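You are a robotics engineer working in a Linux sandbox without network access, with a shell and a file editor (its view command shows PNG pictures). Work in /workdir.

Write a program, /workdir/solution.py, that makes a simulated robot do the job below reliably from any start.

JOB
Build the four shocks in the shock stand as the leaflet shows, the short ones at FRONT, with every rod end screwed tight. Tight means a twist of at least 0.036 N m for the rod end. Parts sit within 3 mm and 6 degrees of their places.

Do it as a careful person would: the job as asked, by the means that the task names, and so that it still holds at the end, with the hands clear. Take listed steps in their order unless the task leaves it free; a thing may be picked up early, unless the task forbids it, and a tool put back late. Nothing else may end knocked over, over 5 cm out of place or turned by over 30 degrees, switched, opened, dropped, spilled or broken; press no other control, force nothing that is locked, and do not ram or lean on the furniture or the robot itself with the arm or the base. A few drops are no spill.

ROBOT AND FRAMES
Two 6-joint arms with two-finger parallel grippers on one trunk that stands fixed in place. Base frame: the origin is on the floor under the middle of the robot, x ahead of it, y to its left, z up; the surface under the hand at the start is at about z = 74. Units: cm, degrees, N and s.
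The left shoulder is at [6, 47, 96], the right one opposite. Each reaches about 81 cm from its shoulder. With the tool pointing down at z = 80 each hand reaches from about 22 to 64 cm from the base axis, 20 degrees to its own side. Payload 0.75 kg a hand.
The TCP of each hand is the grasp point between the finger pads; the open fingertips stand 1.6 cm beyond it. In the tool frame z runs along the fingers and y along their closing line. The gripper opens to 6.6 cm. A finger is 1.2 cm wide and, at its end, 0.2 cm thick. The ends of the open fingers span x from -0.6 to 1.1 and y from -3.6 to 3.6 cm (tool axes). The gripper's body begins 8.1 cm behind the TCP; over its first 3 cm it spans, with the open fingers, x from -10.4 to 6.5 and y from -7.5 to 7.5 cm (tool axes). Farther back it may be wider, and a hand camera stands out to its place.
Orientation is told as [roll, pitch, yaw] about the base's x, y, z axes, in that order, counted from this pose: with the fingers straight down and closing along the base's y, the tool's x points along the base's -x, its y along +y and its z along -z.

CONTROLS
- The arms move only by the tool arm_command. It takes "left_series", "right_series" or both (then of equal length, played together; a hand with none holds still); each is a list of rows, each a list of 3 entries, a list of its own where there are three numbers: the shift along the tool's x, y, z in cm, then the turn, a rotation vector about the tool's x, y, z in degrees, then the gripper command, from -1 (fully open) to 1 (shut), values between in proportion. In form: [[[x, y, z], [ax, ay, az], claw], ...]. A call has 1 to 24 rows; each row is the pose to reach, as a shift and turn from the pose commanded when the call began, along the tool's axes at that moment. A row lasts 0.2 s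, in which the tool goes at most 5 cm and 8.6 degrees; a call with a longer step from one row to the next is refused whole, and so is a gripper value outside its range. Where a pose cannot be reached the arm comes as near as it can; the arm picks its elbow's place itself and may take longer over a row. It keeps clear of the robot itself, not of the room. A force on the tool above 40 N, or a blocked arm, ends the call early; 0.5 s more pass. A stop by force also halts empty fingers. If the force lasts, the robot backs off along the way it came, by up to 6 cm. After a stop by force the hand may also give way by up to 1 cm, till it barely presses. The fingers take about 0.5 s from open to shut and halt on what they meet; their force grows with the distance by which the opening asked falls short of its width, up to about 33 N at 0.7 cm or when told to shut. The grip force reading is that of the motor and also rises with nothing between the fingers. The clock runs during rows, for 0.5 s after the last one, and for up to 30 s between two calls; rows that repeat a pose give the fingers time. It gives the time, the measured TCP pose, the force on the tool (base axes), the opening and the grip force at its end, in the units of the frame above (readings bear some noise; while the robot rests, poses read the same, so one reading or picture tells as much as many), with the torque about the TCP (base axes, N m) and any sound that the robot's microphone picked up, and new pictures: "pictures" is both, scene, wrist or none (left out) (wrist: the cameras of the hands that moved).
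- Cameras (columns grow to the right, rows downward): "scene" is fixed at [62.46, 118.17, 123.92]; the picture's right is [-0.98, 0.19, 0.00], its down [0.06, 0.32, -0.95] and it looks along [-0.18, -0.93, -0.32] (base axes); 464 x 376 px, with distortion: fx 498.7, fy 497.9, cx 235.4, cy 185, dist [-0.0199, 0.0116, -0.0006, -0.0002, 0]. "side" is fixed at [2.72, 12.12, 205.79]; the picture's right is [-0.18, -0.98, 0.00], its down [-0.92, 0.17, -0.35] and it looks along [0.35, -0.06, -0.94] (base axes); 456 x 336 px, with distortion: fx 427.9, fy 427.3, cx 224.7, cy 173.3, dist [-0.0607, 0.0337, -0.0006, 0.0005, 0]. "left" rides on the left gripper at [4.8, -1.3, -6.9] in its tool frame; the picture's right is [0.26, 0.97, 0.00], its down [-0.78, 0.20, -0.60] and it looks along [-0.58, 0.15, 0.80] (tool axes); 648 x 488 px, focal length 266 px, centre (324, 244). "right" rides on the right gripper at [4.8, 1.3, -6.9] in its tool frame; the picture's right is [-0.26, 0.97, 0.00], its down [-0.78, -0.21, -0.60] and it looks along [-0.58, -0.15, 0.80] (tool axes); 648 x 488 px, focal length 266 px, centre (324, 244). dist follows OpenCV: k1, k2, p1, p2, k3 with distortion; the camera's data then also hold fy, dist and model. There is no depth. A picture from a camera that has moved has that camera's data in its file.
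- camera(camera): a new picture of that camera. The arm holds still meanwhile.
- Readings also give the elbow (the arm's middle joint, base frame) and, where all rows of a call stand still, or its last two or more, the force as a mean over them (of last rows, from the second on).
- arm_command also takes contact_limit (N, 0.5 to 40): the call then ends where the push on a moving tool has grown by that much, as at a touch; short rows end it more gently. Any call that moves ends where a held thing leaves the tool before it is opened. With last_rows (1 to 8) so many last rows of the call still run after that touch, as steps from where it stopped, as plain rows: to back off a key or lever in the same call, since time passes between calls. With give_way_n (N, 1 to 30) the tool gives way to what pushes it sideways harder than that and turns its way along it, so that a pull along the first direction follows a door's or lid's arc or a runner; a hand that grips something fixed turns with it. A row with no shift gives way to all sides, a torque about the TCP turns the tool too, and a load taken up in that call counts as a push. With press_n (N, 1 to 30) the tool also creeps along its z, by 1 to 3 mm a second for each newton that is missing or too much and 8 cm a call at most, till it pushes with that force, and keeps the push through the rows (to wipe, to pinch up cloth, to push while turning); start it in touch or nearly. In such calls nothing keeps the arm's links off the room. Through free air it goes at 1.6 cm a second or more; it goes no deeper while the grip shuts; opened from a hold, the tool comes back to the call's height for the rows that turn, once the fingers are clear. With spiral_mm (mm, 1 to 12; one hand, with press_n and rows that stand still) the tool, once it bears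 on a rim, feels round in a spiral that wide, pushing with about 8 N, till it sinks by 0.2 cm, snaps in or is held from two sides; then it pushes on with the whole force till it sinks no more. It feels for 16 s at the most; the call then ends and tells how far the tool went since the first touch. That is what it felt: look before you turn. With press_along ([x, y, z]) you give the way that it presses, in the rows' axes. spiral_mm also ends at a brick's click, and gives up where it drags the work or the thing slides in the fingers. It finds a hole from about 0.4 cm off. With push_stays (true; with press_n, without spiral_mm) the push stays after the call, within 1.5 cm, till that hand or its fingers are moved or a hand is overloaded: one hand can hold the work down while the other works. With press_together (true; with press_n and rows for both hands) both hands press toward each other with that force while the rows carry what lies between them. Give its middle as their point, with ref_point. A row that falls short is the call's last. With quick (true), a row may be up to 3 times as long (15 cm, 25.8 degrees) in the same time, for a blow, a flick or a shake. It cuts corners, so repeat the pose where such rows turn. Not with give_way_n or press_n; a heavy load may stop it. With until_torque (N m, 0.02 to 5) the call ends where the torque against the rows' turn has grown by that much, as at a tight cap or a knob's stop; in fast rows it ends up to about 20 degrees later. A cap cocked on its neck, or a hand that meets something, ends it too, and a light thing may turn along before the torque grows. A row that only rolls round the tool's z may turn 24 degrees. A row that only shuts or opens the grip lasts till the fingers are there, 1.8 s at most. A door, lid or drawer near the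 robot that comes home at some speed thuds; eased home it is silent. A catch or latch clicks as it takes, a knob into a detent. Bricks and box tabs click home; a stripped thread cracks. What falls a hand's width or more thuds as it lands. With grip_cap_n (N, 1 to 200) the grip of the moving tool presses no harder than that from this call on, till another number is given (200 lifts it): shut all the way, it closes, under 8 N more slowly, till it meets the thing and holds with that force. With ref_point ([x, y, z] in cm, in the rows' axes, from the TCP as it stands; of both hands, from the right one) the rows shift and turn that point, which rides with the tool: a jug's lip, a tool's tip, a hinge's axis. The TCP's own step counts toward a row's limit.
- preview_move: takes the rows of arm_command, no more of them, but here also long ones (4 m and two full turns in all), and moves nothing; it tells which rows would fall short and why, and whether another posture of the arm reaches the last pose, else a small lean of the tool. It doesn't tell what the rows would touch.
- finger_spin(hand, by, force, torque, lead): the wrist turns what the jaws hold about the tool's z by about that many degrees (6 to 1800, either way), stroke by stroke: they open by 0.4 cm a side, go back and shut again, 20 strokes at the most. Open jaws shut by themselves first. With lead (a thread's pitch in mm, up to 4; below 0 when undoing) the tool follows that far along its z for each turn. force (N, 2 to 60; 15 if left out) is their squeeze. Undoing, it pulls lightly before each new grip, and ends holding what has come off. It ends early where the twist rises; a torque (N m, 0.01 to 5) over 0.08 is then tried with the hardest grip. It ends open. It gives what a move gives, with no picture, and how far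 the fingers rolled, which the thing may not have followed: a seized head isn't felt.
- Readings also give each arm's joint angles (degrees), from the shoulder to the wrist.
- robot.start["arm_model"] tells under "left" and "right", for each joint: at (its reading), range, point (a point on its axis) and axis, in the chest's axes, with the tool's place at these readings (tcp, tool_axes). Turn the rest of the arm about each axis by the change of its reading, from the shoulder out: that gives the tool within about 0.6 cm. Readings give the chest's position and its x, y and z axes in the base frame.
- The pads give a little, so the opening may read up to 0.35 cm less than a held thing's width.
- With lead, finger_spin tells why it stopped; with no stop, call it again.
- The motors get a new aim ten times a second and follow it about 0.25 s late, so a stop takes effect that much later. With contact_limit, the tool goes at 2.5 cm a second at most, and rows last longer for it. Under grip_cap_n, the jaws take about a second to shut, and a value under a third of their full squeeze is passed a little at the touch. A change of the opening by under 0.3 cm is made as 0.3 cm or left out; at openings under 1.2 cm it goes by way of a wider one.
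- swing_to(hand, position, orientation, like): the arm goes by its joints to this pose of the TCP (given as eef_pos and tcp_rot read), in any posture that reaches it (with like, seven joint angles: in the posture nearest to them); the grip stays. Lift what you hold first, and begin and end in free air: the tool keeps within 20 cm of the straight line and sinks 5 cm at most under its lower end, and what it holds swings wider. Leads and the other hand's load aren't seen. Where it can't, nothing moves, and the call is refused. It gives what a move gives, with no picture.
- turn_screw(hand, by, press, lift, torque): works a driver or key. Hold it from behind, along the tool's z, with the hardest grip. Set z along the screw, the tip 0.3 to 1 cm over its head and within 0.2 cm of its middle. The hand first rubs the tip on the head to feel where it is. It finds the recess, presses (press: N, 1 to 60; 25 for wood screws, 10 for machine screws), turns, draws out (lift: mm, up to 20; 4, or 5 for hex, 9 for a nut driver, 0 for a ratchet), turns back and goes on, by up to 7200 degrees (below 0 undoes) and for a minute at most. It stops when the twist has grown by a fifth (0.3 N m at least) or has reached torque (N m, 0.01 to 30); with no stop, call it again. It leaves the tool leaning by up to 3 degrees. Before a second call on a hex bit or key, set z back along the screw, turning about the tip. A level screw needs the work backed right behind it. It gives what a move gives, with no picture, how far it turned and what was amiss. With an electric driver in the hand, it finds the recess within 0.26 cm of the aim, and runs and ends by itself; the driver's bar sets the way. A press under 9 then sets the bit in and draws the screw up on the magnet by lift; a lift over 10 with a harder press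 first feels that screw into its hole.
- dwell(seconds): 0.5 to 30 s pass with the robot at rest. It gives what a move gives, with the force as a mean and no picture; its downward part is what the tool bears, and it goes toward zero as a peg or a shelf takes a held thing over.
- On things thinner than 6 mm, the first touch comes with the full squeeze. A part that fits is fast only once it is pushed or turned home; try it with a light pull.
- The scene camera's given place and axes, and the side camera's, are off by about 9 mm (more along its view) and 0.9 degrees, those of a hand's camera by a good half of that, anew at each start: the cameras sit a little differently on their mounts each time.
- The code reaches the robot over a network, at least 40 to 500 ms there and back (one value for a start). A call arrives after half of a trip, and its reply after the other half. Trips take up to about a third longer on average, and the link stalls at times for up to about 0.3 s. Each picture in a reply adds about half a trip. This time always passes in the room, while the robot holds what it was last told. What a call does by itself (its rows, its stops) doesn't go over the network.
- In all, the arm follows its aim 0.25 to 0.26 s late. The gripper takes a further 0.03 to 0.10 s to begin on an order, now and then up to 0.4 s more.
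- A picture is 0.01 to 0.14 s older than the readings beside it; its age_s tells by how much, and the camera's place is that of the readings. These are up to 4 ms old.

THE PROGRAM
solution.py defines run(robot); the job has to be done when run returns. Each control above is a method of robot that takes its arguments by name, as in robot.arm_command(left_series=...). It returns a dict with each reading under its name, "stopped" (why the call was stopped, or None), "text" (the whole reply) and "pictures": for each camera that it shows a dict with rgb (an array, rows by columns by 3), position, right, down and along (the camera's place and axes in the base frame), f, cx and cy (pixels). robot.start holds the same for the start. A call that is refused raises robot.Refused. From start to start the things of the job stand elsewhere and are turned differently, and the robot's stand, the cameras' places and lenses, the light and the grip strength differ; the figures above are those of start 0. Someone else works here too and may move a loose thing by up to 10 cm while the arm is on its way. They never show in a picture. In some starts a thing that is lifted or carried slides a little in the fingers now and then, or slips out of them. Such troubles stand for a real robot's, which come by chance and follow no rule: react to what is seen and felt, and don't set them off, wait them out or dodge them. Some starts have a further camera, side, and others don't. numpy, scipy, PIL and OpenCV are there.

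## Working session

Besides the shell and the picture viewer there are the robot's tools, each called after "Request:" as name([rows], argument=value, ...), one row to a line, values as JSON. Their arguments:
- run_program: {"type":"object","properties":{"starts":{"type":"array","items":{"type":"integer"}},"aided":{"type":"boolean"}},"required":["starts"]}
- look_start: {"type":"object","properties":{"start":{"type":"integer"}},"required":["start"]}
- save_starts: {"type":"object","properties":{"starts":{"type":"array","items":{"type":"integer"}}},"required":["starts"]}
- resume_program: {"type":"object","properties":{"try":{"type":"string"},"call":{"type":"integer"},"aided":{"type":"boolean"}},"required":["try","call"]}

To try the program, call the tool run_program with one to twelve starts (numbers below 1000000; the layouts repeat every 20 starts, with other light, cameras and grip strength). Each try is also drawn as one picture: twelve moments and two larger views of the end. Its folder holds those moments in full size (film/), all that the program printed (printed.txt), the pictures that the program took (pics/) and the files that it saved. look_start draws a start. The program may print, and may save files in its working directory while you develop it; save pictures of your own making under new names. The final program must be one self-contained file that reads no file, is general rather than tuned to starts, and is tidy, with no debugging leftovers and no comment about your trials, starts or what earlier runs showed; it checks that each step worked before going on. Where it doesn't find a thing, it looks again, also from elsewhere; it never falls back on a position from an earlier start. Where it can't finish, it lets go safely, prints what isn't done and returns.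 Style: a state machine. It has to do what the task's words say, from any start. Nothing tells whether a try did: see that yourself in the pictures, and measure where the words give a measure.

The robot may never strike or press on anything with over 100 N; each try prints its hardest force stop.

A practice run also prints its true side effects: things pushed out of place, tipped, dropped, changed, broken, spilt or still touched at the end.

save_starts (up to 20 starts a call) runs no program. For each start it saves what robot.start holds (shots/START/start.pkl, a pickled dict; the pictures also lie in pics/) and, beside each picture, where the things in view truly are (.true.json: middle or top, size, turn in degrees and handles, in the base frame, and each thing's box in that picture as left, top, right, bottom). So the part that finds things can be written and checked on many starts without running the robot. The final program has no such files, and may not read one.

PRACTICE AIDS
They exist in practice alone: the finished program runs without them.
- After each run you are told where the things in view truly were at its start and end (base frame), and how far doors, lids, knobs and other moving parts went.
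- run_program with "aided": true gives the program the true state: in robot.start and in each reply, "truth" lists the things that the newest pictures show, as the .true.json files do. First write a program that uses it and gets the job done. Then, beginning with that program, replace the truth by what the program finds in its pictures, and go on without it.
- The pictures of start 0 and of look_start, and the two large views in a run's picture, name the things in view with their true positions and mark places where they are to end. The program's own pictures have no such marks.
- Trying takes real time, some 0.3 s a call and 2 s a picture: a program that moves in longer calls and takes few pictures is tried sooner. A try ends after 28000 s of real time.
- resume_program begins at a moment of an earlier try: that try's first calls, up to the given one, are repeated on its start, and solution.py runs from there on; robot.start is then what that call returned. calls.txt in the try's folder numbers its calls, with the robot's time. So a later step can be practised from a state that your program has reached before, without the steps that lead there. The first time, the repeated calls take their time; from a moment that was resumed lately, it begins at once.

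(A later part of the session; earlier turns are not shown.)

```bash
cd /workdir && wc -l src/* && cat src/40_parts*
```

```text
   351 src/10_core.py
   207 src/20_hand.py
   190 src/30_view.py
   270 src/40_parts.py
   167 src/50_world.py
   354 src/60_plan.py
   451 src/70_job.py
  1990 total


# ---------------------------------------------------------------------------------------------------------------------
# The parts, and their poses from their outlines in pictures
# ---------------------------------------------------------------------------------------------------------------------

# How much a colour looks like each paint; it drops by more than 1 from a part to what lies behind it.
PAINTS = {
    "red": lambda r, g, b: np.clip(np.minimum(r - g, r - 2 * g + b), 0, 70) / 14,
    "blue": lambda r, g, b: np.minimum(b - 1.15 * np.maximum(r, g), 60) / 12,
    "yellow": lambda r, g, b: np.minimum(g - 1.25 * b, 70) / 11,
    "white": lambda r, g, b: (b - 1.5 * np.clip(r - b - 10, 0, 50)) / 16,
    "black": lambda r, g, b: -np.minimum(np.maximum(np.maximum(r, g), b), 130) / 14,
}
# A patch of paint rises by so much over its surroundings within so many pixels, or it reaches a sure level.
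PATCHES = {"red": (2.0, 81, 9.0), "blue": (1.8, 9, 1.5), "yellow": (1.8, 9, 4.0), "white": (3.0, 81, 99.0),
           "black": (4.0, 81, -3.0)}
# How far a pose may be off in x, y, z and in its turn about them.
RESTING = np.array([0.5, 0.5, 0.005, 0.1, 0.1, 20.0])
LEANING = np.array([0.3, 0.3, 0.2, 8.0, 8.0, 20.0])
IN_HOLE = np.array([0.1, 0.1, 0.02, 2.0, 2.0, 0.1])
ON_SEAT = np.array([0.1, 0.1, 0.3, 1.5, 1.5, 5.0])
IN_HAND = np.array([0.3, 0.2, 0.3, 1.0, 3.0, 1.0])


def eye(z, radius, thickness):
    """A ring eye that stands in a part's xz plane."""
    return lathe([(-thickness / 2, radius), (thickness / 2, radius)])[:, [0, 2, 1]] + [0, 0, z]


class Kind:
    """A part's shape about its z axis, from its foot up, as convex pieces with their paints."""

    def __init__(self, name, paint, pieces, bulk, pitch=0.0):
        self.name, self.paint, self.pieces, self.bulk, self.pitch = name, paint, pieces, bulk, pitch
        self.points = lathe([(z, radius) for low, high, radius in bulk for z in (low, high)], 12)
        self.height = self.points[:, 2].max()
        self.middle = UP * self.height / 2
        self.solids = Solids([prism(*section) for section in bulk])
        self.radius = max(radius for _, _, radius in bulk)


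def damper(name, paint, shoulder, tip):
    return Kind(name, paint, [(eye(0.63, 0.58, 0.6), "black"), (lathe([(1.3, 1.19), (2.3, 1.19)]), paint),
                              (lathe([(2.3, 0.98), (shoulder - 0.55, 0.98), (shoulder, 0.6)]), paint),
                              (lathe([(shoulder, 0.19), (tip, 0.19)], 12), None)],
                [(0, 1.3, 0.65), (1.3, 2.3, 1.19), (2.3, shoulder, 0.98), (shoulder, tip, 0.2)])


def spring(name, paint, length):
    return Kind(name, paint, [(lathe([(0, 1.28), (length, 1.28)]), paint)], [(0, length, 1.28)], pitch=0.85)


SHORT_DAMPER, LONG_DAMPER = damper("short damper", None, 6.65, 10.35), damper("long damper", "yellow", 7.8, 11.9)
COLLAR = Kind("collar", "red", [(lathe([(0, 1.45), (0.8, 1.45)]), "red")], [(0, 0.8, 1.45)])
SHORT_SPRING, LONG_SPRING = spring("short spring", "blue", 6.0), spring("long spring", "yellow", 7.6)
CUP = Kind("cup", "white", [(lathe([(0, 1.0), (0.4, 1.35), (0.9, 1.35)]), "white")], [(0, 0.4, 1.0), (0.4, 0.9, 1.35)])
ROD_END = Kind("rod end", "black", [(lathe([(0, 0.55), (1.0, 0.55)]), "black"), (eye(2.0, 0.6, 0.62), "black"),
                                    (box((-0.35, -0.31, 1.0), (0.35, 0.31, 2.0)), "black")], [(0, 2.6, 0.6)])
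DAMPERS, SPRINGS = (SHORT_DAMPER, LONG_DAMPER), (SHORT_SPRING, LONG_SPRING)
KINDS = DAMPERS + (COLLAR,) + SPRINGS + (CUP, ROD_END)


class Part:
    """A part of some kind at a pose in the bench frame."""

    def __init__(self, kind, pose, spread=RESTING):
        self.kind, self.pose, self.spread = kind, pose, spread
        self.support, self.failures = 0.0, 0

    def doubt(self):
        """A cost of choosing this part next."""
        return 25.0 * max(0.0, 1.0 - self.support) + 3.0 * self.failures

    def middle(self):
        return self.pose.out_of(self.kind.middle)

    def tilt(self):
        return between(self.pose.R[:, 2], UP)

    def frames(self):
        """The poses that it may be said to have: either end of a lying spring or collar can become its top."""
        reversible = self.kind in SPRINGS + (COLLAR,) and self.tilt() > 60
        return [self.pose] + [self.pose @ Pose(2 * self.kind.middle, rot_y(180))] * reversible

    def solids(self):
        return self.kind.solids.placed(self.pose)

    def silhouette(self, view):
        return cv2.convexHull(view.project(self.pose.out_of(self.kind.points)).astype(np.float32))

    def outline(self, view):
        """Points of the part on its outline in a picture, with their outward normals there and their piece."""
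        found, hulls = [], []
        for n, (points, _) in enumerate(self.kind.pieces):
            if self.kind is CUP and self.tilt() < 15:
                # Of a level cup only the bright face has a sharp outline.
                points = points[points[:, 2] > 0.8]
            uv = view.project(self.pose.out_of(points))
            order = cv2.convexHull(uv.astype(np.float32), returnPoints=False)[:, 0]
            order = np.r_[order, order[0]]
            sides = np.diff(uv[order], axis=0)
            length = norm(sides, axis=1) + 1e-9
            normals = sides[:, ::-1] * [1, -1] / length[:, None]
            hulls.append((normals, (normals * uv[order[1:]]).sum(1)))
            run = np.r_[0, length.cumsum()]
            at = np.arange(0, run[-1], max(1.5, run[-1] / 70))
            k = np.searchsorted(run, at, "right") - 1
            t = ((at - run[k]) / length[k])[:, None]
            found.append(np.c_[points[order[k]] * (1 - t) + points[order[k + 1]] * t, normals[k], np.full(len(k), n)])
        e = np.vstack(found)
        uv = view.project(self.pose.out_of(e[:, :3]))
        outer = np.all([((uv @ N.T - d).max(1) > 1.0) | (e[:, 5] == n) for n, (N, d) in enumerate(hulls)], 0)
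        return e[outer, :3], e[outer, 3:5], e[outer, 5].astype(int)

    def _grain(self, view):
        """By how many pixels the outline may differ from the true one."""
        return max(1.0, (0.11 if self.kind.pitch else 0.06) * view.f / max(view.depth(self.middle()), 5.0))

    def _match(self, view, cover, reach):
        """Outline points with the edges found for them, how many were sought, and the share of the outline in view."""
        local, normal, piece = self.outline(view)
        reach = np.ceil(reach * self._grain(view))
        P = self.pose.out_of(local)
        seen = view.shows(P) & ~cover.hide(P, view.camera.p, 0.05).any(0)
        local, normal, piece, uv = local[seen], normal[seen], piece[seen], view.project(P[seen])
        found = np.zeros(len(uv), bool)
        for n in np.unique(piece):
            k, paint = piece == n, PAINTS.get(self.kind.pieces[n][1])
            if self.kind.pitch:
                half = np.ceil(0.55 * self.kind.pitch * view.f / view.depth(self.middle()))
                colours = view.profiles(uv[k], normal[k], reach, np.arange(-half, half + 1))
                profile = np.take_along_axis(colours, paint(*colours.T).T.argmax(0)[None, ..., None], 0)[0]
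            else:
                profile = view.profiles(uv[k], normal[k], reach, (-1, 0, 1)).mean(0)
            level = paint(*profile.T).T if paint else None
            strength = level[:, :-4] - level[:, 4:] if paint else norm(profile[:, :-4] - profile[:, 4:], axis=2) / 12
            offset, found[k] = strongest_edges(profile, strength, reach)
            uv[k] += offset[:, None] * normal[k]
        return local[found], uv[found], normal[found], len(found), seen.mean()

    def in_picture(self, view):
        middle = self.middle()
        return view.depth(middle) > 3 and (np.abs(view.project(middle) - view.centre) < view.centre + 40).all()

    def agreement(self, view, cover):
        """The share of the outline that is in view, and the share of that on which the picture has its edge."""
        if not self.in_picture(view):
            return 0.0, 0.0
        local, uv, normal, sought, seen = self._match(view, cover, 2)
        r = ((view.project(self.pose.out_of(local)) - uv) * normal).sum(1)
        return seen * min(1.0, sought / 15), float((1 / (1 + (r / 1.15 / self._grain(view)) ** 4)).sum() / max(sought, 1))

    def borne_out(self, views, cover):
        """The share of its outline in some pictures on which they have an edge."""
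        seen, share = np.array([self.agreement(view, cover) for view in views]).T
        return seen @ share / (seen.sum() + 0.1)

    def fit(self, views, cover, heading=0.0, reaches=(6, 3, 2)):
        """Move the pose to where the outline lies on the pictures' edges. The spread counts from the heading."""
        frame = np.kron(np.eye(2), rot_z(heading))
        expected, stiffness = self.pose, frame * self.spread ** -2.0 @ frame.T
        for reach in reaches:
            matches = [(view, *self._match(view, cover, reach)) for view in views if self.in_picture(view)]
            matches = [m[:4] for m in matches if len(m[1]) > max(4, 0.35 * m[4])]
            for width in reach / np.array([1.5, 2.0, 2.5]):
                H, g = stiffness.copy(), stiffness @ self.pose.minus(expected)
                for view, local, uv, normal in matches:
                    P = self.pose.out_of(local)
                    r = ((view.project(P) - uv) * normal).sum(1) / self._grain(view)
                    pull = view.pull(P, normal, view.camera) / self._grain(view)
                    J = np.c_[pull, np.radians(np.cross(P - self.pose.p, pull))]
                    w = 1 / (1 + (r / width) ** 2) ** 2 / max(width, 1.0) ** 2
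                    H += (J.T * w) @ J
                    g += (J.T * w) @ r
                self.pose = self.pose.nudged(-np.linalg.solve(H, g))


def centre_on_bore(cup, views, heading):
    """Shift a cup to where the pictures have the dark bore in its face. Returns whether any of them has it."""
    middle, ring = cup.pose.out_of(CUP.height * UP), cup.pose.out_of(lathe([(CUP.height, 0.235)], 12))
    H, g = rot_z(heading) * cup.spread[:3] ** -2.0 @ rot_z(-heading), np.zeros(3)
    for view in views:
        centre = view.project(middle)
        spokes = view.project(ring) - centre
        lengths = norm(spokes, axis=1, keepdims=True)
        steps = np.linspace(-0.5, 0.5, 61) * view.f / view.depth(middle)
        shifts = np.stack(np.meshgrid(steps, steps), -1).reshape(-1, 2)
        inner, outer = (np.log(view.sample(centre + shifts[:, None] + spokes * scale).sum(2) + 10)
                        for scale in (0.6, 1.2 + 1.5 / lengths))
        rise = np.minimum(outer - inner, 0.25)
        contrast = rise.mean(1) + rise.min(1)
        if contrast.max() > 0.15:
            top = (contrast > contrast.max() - 0.03) & (norm(shifts - shifts[contrast.argmax()], axis=1) < lengths.max())
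            J = view.pull(np.array([middle, middle]), np.eye(2), view.camera)
            H, g = H + J.T @ J, g + J.T @ shifts[top].mean(0)
    cup.pose = cup.pose.shifted(np.linalg.solve(H, g))
    return g.any()


def eye_misfits(part, view, spins):
    """For each spin of a damper about its axis, how little a picture looks like its black eye with the bright bush."""
    half = int(view.f / view.depth(part.pose.p)) + 2
    corner = np.rint(view.project(part.pose.out_of(0.63 * UP))).astype(int) - half
    level = view.sample(corner + np.stack(np.meshgrid(*[np.arange(2 * half)] * 2), -1)).max(2)

    def drawn(spin, *shapes):
        canvas, pose = np.full((8 * half, 8 * half), 255, np.uint8), part.pose @ Pose(0 * UP, rot_z(spin))
        for points, shade in shapes:
            pixels = (view.project(pose.out_of(points)) - corner + 0.375) * 32
            cv2.fillConvexPoly(canvas, cv2.convexHull(pixels.astype(np.int32)), shade, shift=3)
        return cv2.GaussianBlur(cv2.resize(canvas, level.shape, interpolation=cv2.INTER_AREA) / 255, (0, 0), 0.6)

    near = drawn(0, (lathe([(-0.1, 0.6), (0.2, 0.8), (1.3, 0.8)]), 0)) < 0.5
    near &= drawn(0, (lathe([(1.25, 1.25), (2.3, 1.25)]), 0)) > 0.95
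    if near.sum() < 20:
        return np.zeros(len(spins))
    bright, misfits = np.clip((level - np.percentile(level[near], 12)) / 45, 0, 1), []
    for spin in spins:
        face = [0, 0.3 * np.sign((part.pose.into(view.camera.p) @ rot_z(spin))[1]), 0]
        model = drawn(spin, (eye(0.63, 0.52, 0.57), 0), (eye(0.63, 0.33, 0.04) + face, 255), (eye(0.63, 0.2, 0.04) + face, 100))
        misfits.append(((np.minimum(1.5 * model, 1) - bright)[near] ** 2).mean())
    return np.array(misfits) / (min(misfits) + 0.05)


def attitudes(kind):
    """The ways in which a part may rest, each with its spread."""
    if kind in (COLLAR, CUP):
        return [(np.eye(3), RESTING)] + [(rot_z(yaw) @ rot_y(tilt), LEANING) for yaw in range(0, 360, 45) for tilt in (28, 55)]
    standing = range(0, 180, 30) if kind is ROD_END else [0] if kind in SPRINGS else []
    lying = range(0, 180 if kind in SPRINGS else 360, 12)
    return [(rot_z(yaw), RESTING) for yaw in standing] + [(rot_z(yaw) @ rot_y(90) @ rot_z(90), RESTING) for yaw in lying]


def overlap(a, b):
    """The share of two convex outlines' joint area that they have in common."""
    shared = cv2.intersectConvexConvex(a, b)[0]
    return shared / (cv2.contourArea(a) + cv2.contourArea(b) - shared + 1e-6)


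def blobs(view, paint, known):
    """Convex outlines of the patches of a paint that the mask of known things does not account for."""
    colours = cv2.GaussianBlur(view.rgb * view.gain, (0, 0), 0.7)
    level, (least, width, sure) = PAINTS[paint](*cv2.split(colours)), PATCHES[paint]
    rise = cv2.morphologyEx(level, cv2.MORPH_TOPHAT, np.ones((width, width), np.uint8))
    mask = (((rise > least) | (level > sure)) & ~known).astype(np.uint8)
    if width < 20:
        mask = cv2.morphologyEx(mask, cv2.MORPH_CLOSE, np.ones((width, width)))
    outlines = cv2.findContours(mask, cv2.RETR_EXTERNAL, cv2.CHAIN_APPROX_SIMPLE)[0]
    hulls = [cv2.convexHull(outline).astype(np.float32) for outline in outlines]
    return sorted((hull for hull in hulls if 40 < cv2.contourArea(hull) < 30000), key=cv2.contourArea)[-25:]


def guesses(kind, view, hull):
    """The few resting poses, upright and other, in which a part would cover about the same patch of the picture."""
    moments, upright, other = cv2.moments(hull), [], []
    centre = np.array([moments["m10"], moments["m01"]]) / moments["m00"]
    ground = view.at_height(centre, BOARD[1, 2] + kind.radius)
    size = kind.radius * (kind.height + kind.radius) * 2 * (view.f / view.depth(ground)) ** 2
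    if view.depth(ground) > 45 or np.abs(ground[:2]).max() > 60 or not 0.2 < moments["m00"] / size < 5:
        return []
    for R, spread in attitudes(kind):
        drop = ((kind.middle - kind.points) @ R[2]).max()
        for level in (TABLE_Z, BOARD[1, 2]):
            middle = view.at_height(centre, level + drop)
            inside = np.minimum(middle - BOARD[0], BOARD[1] - middle)[:2].min()
            if (level == TABLE_Z and abs(inside) < 2.5) if spread is LEANING else (inside < 0.3) == (level == TABLE_Z) or abs(inside) < 0.6:
                part = Part(kind, Pose(middle - R @ kind.middle, R), spread)
                (upright if R[2, 2] > 0.99 else other).append((overlap(part.silhouette(view), hull), part))
    return [part for group in (upright, other) for share, part in sorted(group, key=lambda g: -g[0])[:2] if share > 0.45]
```

```bash
cd /workdir && cat src/60_plan*
```

```text
# ---------------------------------------------------------------------------------------------------------------------
# Planning: grips, ways to a seat, paths, and where the other hand watches from
# ---------------------------------------------------------------------------------------------------------------------

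DAMPER_FOOT, COLLAR_FOOT, SPRING_FOOT = 76.0, 78.3, 79.1
LEAST_ROOM = 0.3
SWING_OPENING = 2.2
ANY_SPIN = range(0, 360, 15)
NO_WAY = 100.0


class Seat:
    """Where a part is to stand upright. The heights are those of its foot: seated, the lowest and highest at which it
    may be let go, where the fit begins to guide it, and clear of everything. Yaws, if given, are the only ones."""

    def __init__(self, kind, xy, seated, lowest, highest, entry, clear, yaws=None, name=None):
        self.kind, self.xy, self.yaws, self.name = kind, np.array(xy), yaws, name
        self.seated, self.entry, self.clear = seated, entry, clear
        self.play = 0.15 if kind in SPRINGS + (COLLAR,) or name is None and kind not in DAMPERS else 0.06
        self.push = 0.5 if kind in DAMPERS + (ROD_END,) else 0.05
        self.levels = np.linspace(lowest, highest, int((highest - lowest) / 0.6) + 2) if highest > lowest else [lowest]

    def at(self, z, yaw=0.0):
        return Pose(np.r_[self.xy, z], rot_z(yaw))

    def is_under(self, part):
        return norm(part.pose.p[:2] - self.xy) < 1.0


def leaflet_steps():
    """The seats of the stand, step by step: dampers, collars, springs, cups, rod ends."""
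    columns = []
    for n, y in enumerate(SOCKET_Y):
        damper, spring = (SHORT_DAMPER, SHORT_SPRING) if y > 0 else (LONG_DAMPER, LONG_SPRING)
        shoulder, tip = DAMPER_FOOT + damper.bulk[2][1], DAMPER_FOOT + damper.height
        cup = SPRING_FOOT + spring.height - CUP.bulk[0][1]
        heights = ((damper, DAMPER_FOOT, DAMPER_FOOT, DAMPER_FOOT, BLOCK[1, 2], RING_Z + 1.3, (-90, 90)),
                   (COLLAR, COLLAR_FOOT, COLLAR_FOOT + 0.3, shoulder - 1.1, shoulder, tip + 1.2, None),
                   (spring, SPRING_FOOT, SPRING_FOOT + 0.3, shoulder - 1.1, shoulder, tip + 1.2, None),
                   (CUP, cup, cup + 0.5, cup + 0.5, tip, tip + 1.2, None),
                   (ROD_END, tip - 0.5, tip - 0.1, tip - 0.1, tip, tip + 1.2, None))
        columns.append([Seat(kind, (0.0, y), *rest, "the %s of shock %d" % (kind.name, n + 1)) for kind, *rest in heights])
    return [list(step) for step in zip(*columns)]


class Grip:
    """The tool's pose in a part's frame. The pads' lowest corner is at the height tip, and the part's axis passes
    through the middle of as much of the pads as lies within rise above that, but at most past behind their ends."""

    def __init__(self, lean, tip, rise, width, spins=ANY_SPIN, cost=0.0, past=1.1):
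        R = tool_axes(0, lean)
        pad = PAD @ R.T
        section = pad[pad[:, 2] <= pad[:, 2].min() + rise, 0]
        middle = max((section.min() + section.max()) / 2, section.max() - past)
        self.tool = Pose([-middle, 0, tip - pad[:, 2].min()], R)
        self.tip, self.width, self.spins = tip, width, spins
        self.cost = cost + abs(lean - 10) / 30 + 0.5 * (lean < 0) + max(0.0, abs(lean) - 60) / 5


@lru_cache(None)
def grips(kind):
    if kind in DAMPERS:
        holds = [(kind.height - 2.0, 1.1, 0.38), (kind.height - 1.3, 0.8, 0.38, ANY_SPIN, 1.5, 0.9)]
    elif kind in SPRINGS:
        holds = [(kind.height - 2.5, 1.2, 2.56), (kind.height - 1.8, 0.9, 2.56, ANY_SPIN, 0.8),
                 (kind.height - 4.0, 1.2, 2.56, ANY_SPIN, 1.5)]
    elif kind is ROD_END:
        holds = [(1.25, 0.75, 0.62, (0, 180)), (0.45, 0.55, 1.1, ANY_SPIN, 3.0, 0.4)]
    else:
        holds = [(0.15, 0.35, 2.9) if kind is COLLAR else (0.2, 0.45, 2.7)]
    return sorted((Grip(lean, *hold) for hold in holds for lean in range(-75, 76, 5)), key=lambda grip: grip.cost)


def backed_off(pose):
    """From here a hand sees what it is about to take, or has just let go."""
    return pose.shifted(4.0 * UP - 3.5 * pose.R[:, 2])


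def heading_of(pose):
    return bearing(pose.R[:, 1]) - 90.0


class Route:
    """One part's way to a seat: the hand, its grip, and its pose and opening for taking the part."""

    def __init__(self, part, seat, cost=NO_WAY, hand=None, grip=None, pose=None, opening=None):
        self.cost, self.hand, self.part, self.seat = cost, hand, part, seat
        self.grip, self.pose, self.opening = grip, pose, opening
        self.misfits = 0.0


class Strokes:
    """How a hand swings about the axis of a rod end, from the first heading to the last, in steps of some degrees."""

    def __init__(self, hand, seat, lean):
        self.hand, self.seat, self.grip = hand, seat, Grip(lean, 0.3, 0.55, 1.0)
        self.point = self.grip.tool.into(UP * self.grip.tip)
        self.step = np.clip(6 / np.sin(np.radians(lean + 1)), 8, 23)
        self.first = self.last = None

    def at(self, heading, rise=0.0):
        return self.seat.at(self.seat.seated + rise, heading) @ self.grip.tool

    def swing(self, start, end, step, rise=0.0):
        return [self.at(heading, rise) for heading in np.linspace(start, end, int(abs(end - start) / step) + 2)[1:]]


class Planner:
    """Plans for the world as it is when the planner is made."""

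    def __init__(self, world, hands):
        self.world, self.hands = world, hands
        self.picks, self.places = {}, {}

    @lru_cache(32)
    def obstacles(self, *but):
        return self.world.cover(*but) + self.world.leaflet + TRUNK.placed(self.hands[0].calibration.base())

    @staticmethod
    def room(hand, pose, opening, obstacles, floor=0.25, loaded=False):
        """How near a gripper comes to the obstacles; it may come nearer to the floor by the given amount."""
        points = hand.gripper.points(opening)
        if loaded and hand.load:
            points = np.vstack([points, hand.held.out_of(hand.load.kind.solids.points)])
        points = pose.out_of(points)
        return min(obstacles.gap(points), hand.gripper.solids(opening).gap(pose.into(obstacles.points)),
                   FLOOR.gap(points) + floor)

    @staticmethod
    def strain(hand, *poses):
        """A cost of reaching the poses; it is higher where something has gone wrong before."""
        slack = 8.0
        for pose in poses:
            slack = min(slack, hand.slack(pose))
            if slack < 0:
                return NO_WAY
        mishaps = sum(norm(d[:3]) < 9 and norm(d[3:]) < 20 for d in (poses[0].minus(pose) for pose in hand.mishaps))
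        return (8 - slack) / 4 + abs(wrap(heading_of(poses[0]) - hand.azimuth(poses[0].p))) / 60 + 2 * mishaps ** 2

    def pick(self, hand, part, grip, heading=None):
        """The best pose and opening for a grip on a part, with their cost. A heading, if given, is preferred."""
        options = []
        for frame, spin in product(part.frames(), grip.spins):
            if grip.spins is ANY_SPIN:
                spin += bearing(frame.R[2]) if part.tilt() > 5 else -bearing(frame.R[:, 0])
            pose = Pose(frame.p, frame.R @ rot_z(spin)) @ grip.tool
            if abs(pose.R[2, 1]) < 0.17 and pose.R[2, 2] < -0.45:
                off = 0.0 if heading is None else abs(wrap(heading_of(pose) - heading)) / 15
                options.append((self.strain(hand, pose, backed_off(pose)) + off + 3 * abs(pose.R[2, 1]), pose))
        best = NO_WAY, None, None
        for cost, pose in sorted(options, key=lambda option: option[0]):
            for extra, spare in ((0.0, 1.6), (1.0, 1.0)):
                if cost + extra >= best[0]:
                    break
                opening, obstacles = round(grip.width + spare, 1), self.obstacles(part)
                room = self.room(hand, pose, opening, obstacles, floor=0.25)
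                if room > LEAST_ROOM and self.room(hand, backed_off(pose), opening, obstacles) > 2 * LEAST_ROOM \
                        and hand.gripper.body.gap(pose.into(part.solids().points)) > 2 * LEAST_ROOM:
                    tight = max(0.0, 1.0 - self.room(hand, pose, opening, obstacles, floor=1.0))
                    best = min(best, (cost + extra + 3 * tight, pose, opening), key=lambda option: option[0])
        return best

    def place(self, hand, part, held, width, seat, yaws=None):
        """The best yaw and level at which to let a held part go, with their cost."""
        tool, opening, obstacles = held.inverse(), round(width + 1.0, 1), self.obstacles(part)
        ahead = hand.azimuth(np.r_[seat.xy, 0]) - heading_of(tool)
        options = [(self.strain(hand, seat.at(seat.clear, yaw) @ tool, seat.at(seat.levels[0], yaw) @ tool), yaw)
                   for yaw in yaws or ahead + np.array(ANY_SPIN)]
        best = NO_WAY, None, None
        for cost, yaw in sorted(options):
            for level in seat.levels:
                fall = cost + 0.4 * (level - seat.levels[0])
                if fall >= best[0]:
                    break
                pose = seat.at(level, yaw) @ tool
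                if self.room(hand, pose, opening, obstacles) > LEAST_ROOM:
                    tight = max(0.0, 0.9 - self.room(hand, pose, opening, obstacles, floor=1.0))
                    best = min(best, (fall + 3 * tight, yaw, level), key=lambda option: option[0])
        return best

    def _place_cost(self, hand, part, grip, seat):
        held = grip.tool.inverse()
        if not seat.yaws:
            return self.place(hand, part, held, grip.width, seat)[0]
        # How a damper's eye is turned shows only after it is lifted, so the hand needs leeway to turn it.
        ahead = hand.azimuth(np.r_[seat.xy, 0])
        costs = [self.place(hand, part, held, grip.width, seat, [ahead + off])[0] for off in (0, -25, 25)]
        return costs[0] + min(4.0, max(costs) - costs[0])

    def route(self, part, seat, hands=None):
        """The cheapest way to take a part and put it on a seat with one grip."""
        best = Route(part, seat)
        for grip, hand in product(grips(part.kind), hands or self.hands):
            if grip.cost >= best.cost:
                break
            if (hand, grip, seat) not in self.places:
                self.places[hand, grip, seat] = self._place_cost(hand, part, grip, seat)
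            cost = grip.cost + self.places[hand, grip, seat]
            if cost < best.cost:
                twist = wrap(bearing(part.pose.R[:, 0]) - 90, 180)
                heading = round(hand.azimuth(np.r_[seat.xy, 0]) + twist, -1) if seat.yaws and part.tilt() < 15 else None
                if (hand, grip, part, heading) not in self.picks:
                    self.picks[hand, grip, part, heading] = self.pick(hand, part, grip, heading)
                more, pose, opening = self.picks[hand, grip, part, heading]
                if cost + more < best.cost:
                    best = Route(part, seat, cost + more, hand, grip, pose, opening)
        return best

    def rests(self, part):
        """Free places where a part can be stood for a while: the rack for a damper, else the board."""
        kind, others = part.kind, self.world.cover(part)
        if kind in DAMPERS:
            top = RACK[1, 2]
            return [Seat(kind, hole[:2], hole[2], hole[2], hole[2], top, top + 1.5) for hole in RACK_HOLES
                    if others.gap((hole + 4 * UP)[None]) > 0.5]
        z = BOARD[1, 2]
        return [Seat(kind, (x, y), z, z + 0.03, z + 0.03, z + 0.3, z + 2.5) for x in (-8.2, -13.0, 7.0, 0.0)
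                for y in np.arange(-24.0, 25.0, 4.0) if others.gap(np.array([[x, y, z + 0.5]])) > 3.2]

    def supposing(self, part, seat):
        """A planner for when the part stands on the seat, and the part as it is there."""
        world, moved = copy(self.world), Part(part.kind, seat.at(seat.seated, heading_of(part.pose)))
        world.loose, world.mounted = [other for other in world.loose if other is not part], world.mounted + [moved]
        return Planner(world, self.hands), moved

    def relay(self, part, seat):
        """The first leg of the cheapest way to a seat by way of a rest, or None."""
        ways = []
        for rest in sorted(self.rests(part), key=lambda rest: norm(rest.xy - seat.xy) + norm(rest.xy - part.pose.p[:2])):
            first = self.route(part, rest)
            if first.hand:
                planner, moved = self.supposing(part, rest)
                second = planner.route(moved, seat)
                ways += [(first.cost + second.cost, first)] if second.hand else []
            if len(ways) == 4:
                break
        return min(ways, key=lambda way: way[0])[1] if ways else None

    def _pairs(self, seats):
        """The routes that together fill the seats best, the easiest first. Some may lack a hand."""
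        parts = [part for part in self.world.loose if part.kind in [seat.kind for seat in seats]]
        routes = {(part, seat): self.route(part, seat) for part in parts for seat in seats if part.kind is seat.kind}
        costs = np.array([[min(routes[part, seat].cost, 20 + norm(part.pose.p[:2] - seat.xy) / 10) + part.doubt()
                           if (part, seat) in routes else NO_WAY for seat in seats] for part in parts])
        pairs = sorted(zip(*linear_sum_assignment(costs.reshape(-1, len(seats)))), key=lambda pair: costs[pair])
        return [routes[parts[i], seats[j]] for i, j in pairs if costs[i, j] < NO_WAY]

    def _in_good_order(self, seats):
        """A standing damper may bar the way to the next socket. Returns how few seats need stay empty, and the first
        route toward that."""
        best = len(seats), None
        for route in self._pairs(seats) if seats else []:
            if route.hand and best[0]:
                rest = [seat for seat in seats if seat is not route.seat]
                empty = self.supposing(route.part, route.seat)[0]._in_good_order(rest)[0]
                best = (empty, route) if empty < best[0] else best
        return best

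    def next_route(self, seats):
        """What to do next toward filling the seats, or None."""
        route = self._in_good_order(seats)[1] if seats[0].kind in DAMPERS else None
        for pair in [] if route else self._pairs(seats):
            route = route or (pair if pair.hand else self.relay(pair.part, pair.seat))
        return route

    def path(self, hand, goal, other, opening=0.0):
        """Joint angles that take a hand to a pose over all that stands in the way, or None."""
        start, obstacles = hand.pose(), self.obstacles(hand.load) + other
        opening = round(max(opening, hand.opening, (1 - hand.claw) * FULL_OPENING / 2), 1)
        ends = [(end, self.room(hand, end, opening, obstacles, 0.0, True)) for end in (start, goal)]

        def surplus(q):
            pose = hand.calibration.tool(q)
            need = min([2.0] + [room - 0.15 + 0.3 * norm(pose.minus(end) * [1, 1, 0, 0.15, 0.15, 0.15]) for end, room in ends])
            return self.room(hand, pose, opening, obstacles, 0.0, True) - need

        best, most = None, -0.8
        for back, height in product((0, 6), (0, 83, 86, 89, 92, 95, 99, 104, 110)):
            if 0 < height < min(start.p[2], goal.p[2]):
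                continue
            rise, fall = (self._way_up(hand, end, back * (not hand.load), height) for end in (start, goal))
            if any(q is None for q in rise + fall):
                continue
            path = rise[1:] + rise[1:][-1:] + hand.joint_path(rise[-1], fall[-1]) + (fall[::-1] if len(fall) > 1 else [])
            least = min(surplus(q) for a, b in zip([hand.q] + path, path) for q in ((a + b) / 2, b))
            if least >= 0:
                return path
            if least > most:
                best, most = path, least
        return best

    def _way_up(self, hand, pose, back, height):
        """Joint angles from a pose back along the fingers, then up to a height."""
        poses = [pose]
        if back and pose.p[2] < 95:
            poses += pose.line_to(pose.shifted(-back * pose.R[:, 2]), 2.2)
        if poses[-1].p[2] < height - 0.5:
            poses += poses[-1].line_to(self.raised(hand, poses[-1], height), 2.2)
        return [hand.calibration.joints(pose) for pose in poses]

    @staticmethod
    def raised(hand, pose, height):
        """The pose lifted to a height, and drawn in toward the shoulder as far as reach demands."""
        inward = -rot_z(hand.azimuth(pose.p))[:, 0]
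        lifted = [pose.shifted((height - pose.p[2]) * UP + k * inward) for k in range(12)]
        return next((up for up in lifted if hand.slack(up) > -3), pose)

    def watch(self, hand, worker, low):
        """A hand's path to where it sees the foot of the worker's load from the side, and stays clear of the worker
        down to the pose low. The path is empty if the present pose is nearly as good, and None if there is none."""
        pose, part = worker.pose(), worker.load
        points = (pose @ worker.held).out_of(part.kind.points[part.kind.points[:, 2] < 1.4])
        target, body = points.mean(0), worker.gripper.solids(round(worker.opening + 1.0, 1))
        busy, obstacles = body.placed(pose) + body.placed(low), self.obstacles(part)
        own_ray, wanted = target - worker.calibration.camera(worker.q).p, 18 if part.kind in DAMPERS else 33
        options = [(-0.8, hand.pose())]
        for distance, off, rise in product((16, 19, 22, 26, 31, 36), (0, -15, 15, -30, 30, -50, 50), (-8, 0, 12)):
            R = tool_axes(hand.azimuth(target) + off, 75 - wanted - rise)
            options.append((abs(off) / 60, hand.looking(target, R, distance, 135)))
        ranked = []
        for cost, option in options:
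            camera = option @ hand.calibration.lens()
            ray, (x, y, z) = target - camera.p, camera.into(target)
            if z > 10 and abs(x / z) < 0.6 and -0.7 < y / z < -0.25 and hand.slack(option) > -1:
                hidden = (body.placed(pose) + obstacles).hide(points, camera.p, 0.1).any(0).mean()
                ranked.append((cost + norm(ray) / 6 + abs(between(ray, -UP) - 90 + wanted) / 10 + 4 * hidden
                               + max(0.0, abs(between(ray, own_ray) - 90) - 25) / 8, option))
        for _, option in sorted(ranked, key=lambda option: option[0]):
            if self.room(hand, option, FULL_OPENING, obstacles, 0.0) > 1.5 \
                    and self.room(hand, option, FULL_OPENING, busy, 50.0) > 3.0:
                path = [] if option is options[0][1] else self.path(hand, option, worker.solids(), FULL_OPENING)
                if path is not None:
                    return path
        return None

    def strokes(self, part, seat):
        """The quickest strokes with which to screw a rod end down."""
        options, obstacles = [], self.obstacles(part)
        for hand, lean in product(self.hands, range(0, 56, 5)):
            strokes, ahead = Strokes(hand, seat, lean), hand.azimuth(part.pose.p)

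            def free(off):
                pose = strokes.at(ahead + off)
                return hand.slack(pose.shifted(2 * UP)) > 0 and self.room(hand, pose, SWING_OPENING, obstacles) > 0.35

            ends = [next((off for off in range(0, way * 130, way * 5) if not free(off)), way * 130) for way in (1, -1)]
            strokes.first, strokes.last = ahead + ends[0] - 10, ahead + ends[1] + 10
            if strokes.first - strokes.last > 25:
                options.append((1 / strokes.step + 3 / (strokes.first - strokes.last) + lean / 5000, strokes))
        if not options:
            raise Trouble("no hand can turn " + seat.name)
        return min(options, key=lambda option: option[0])[1]
```

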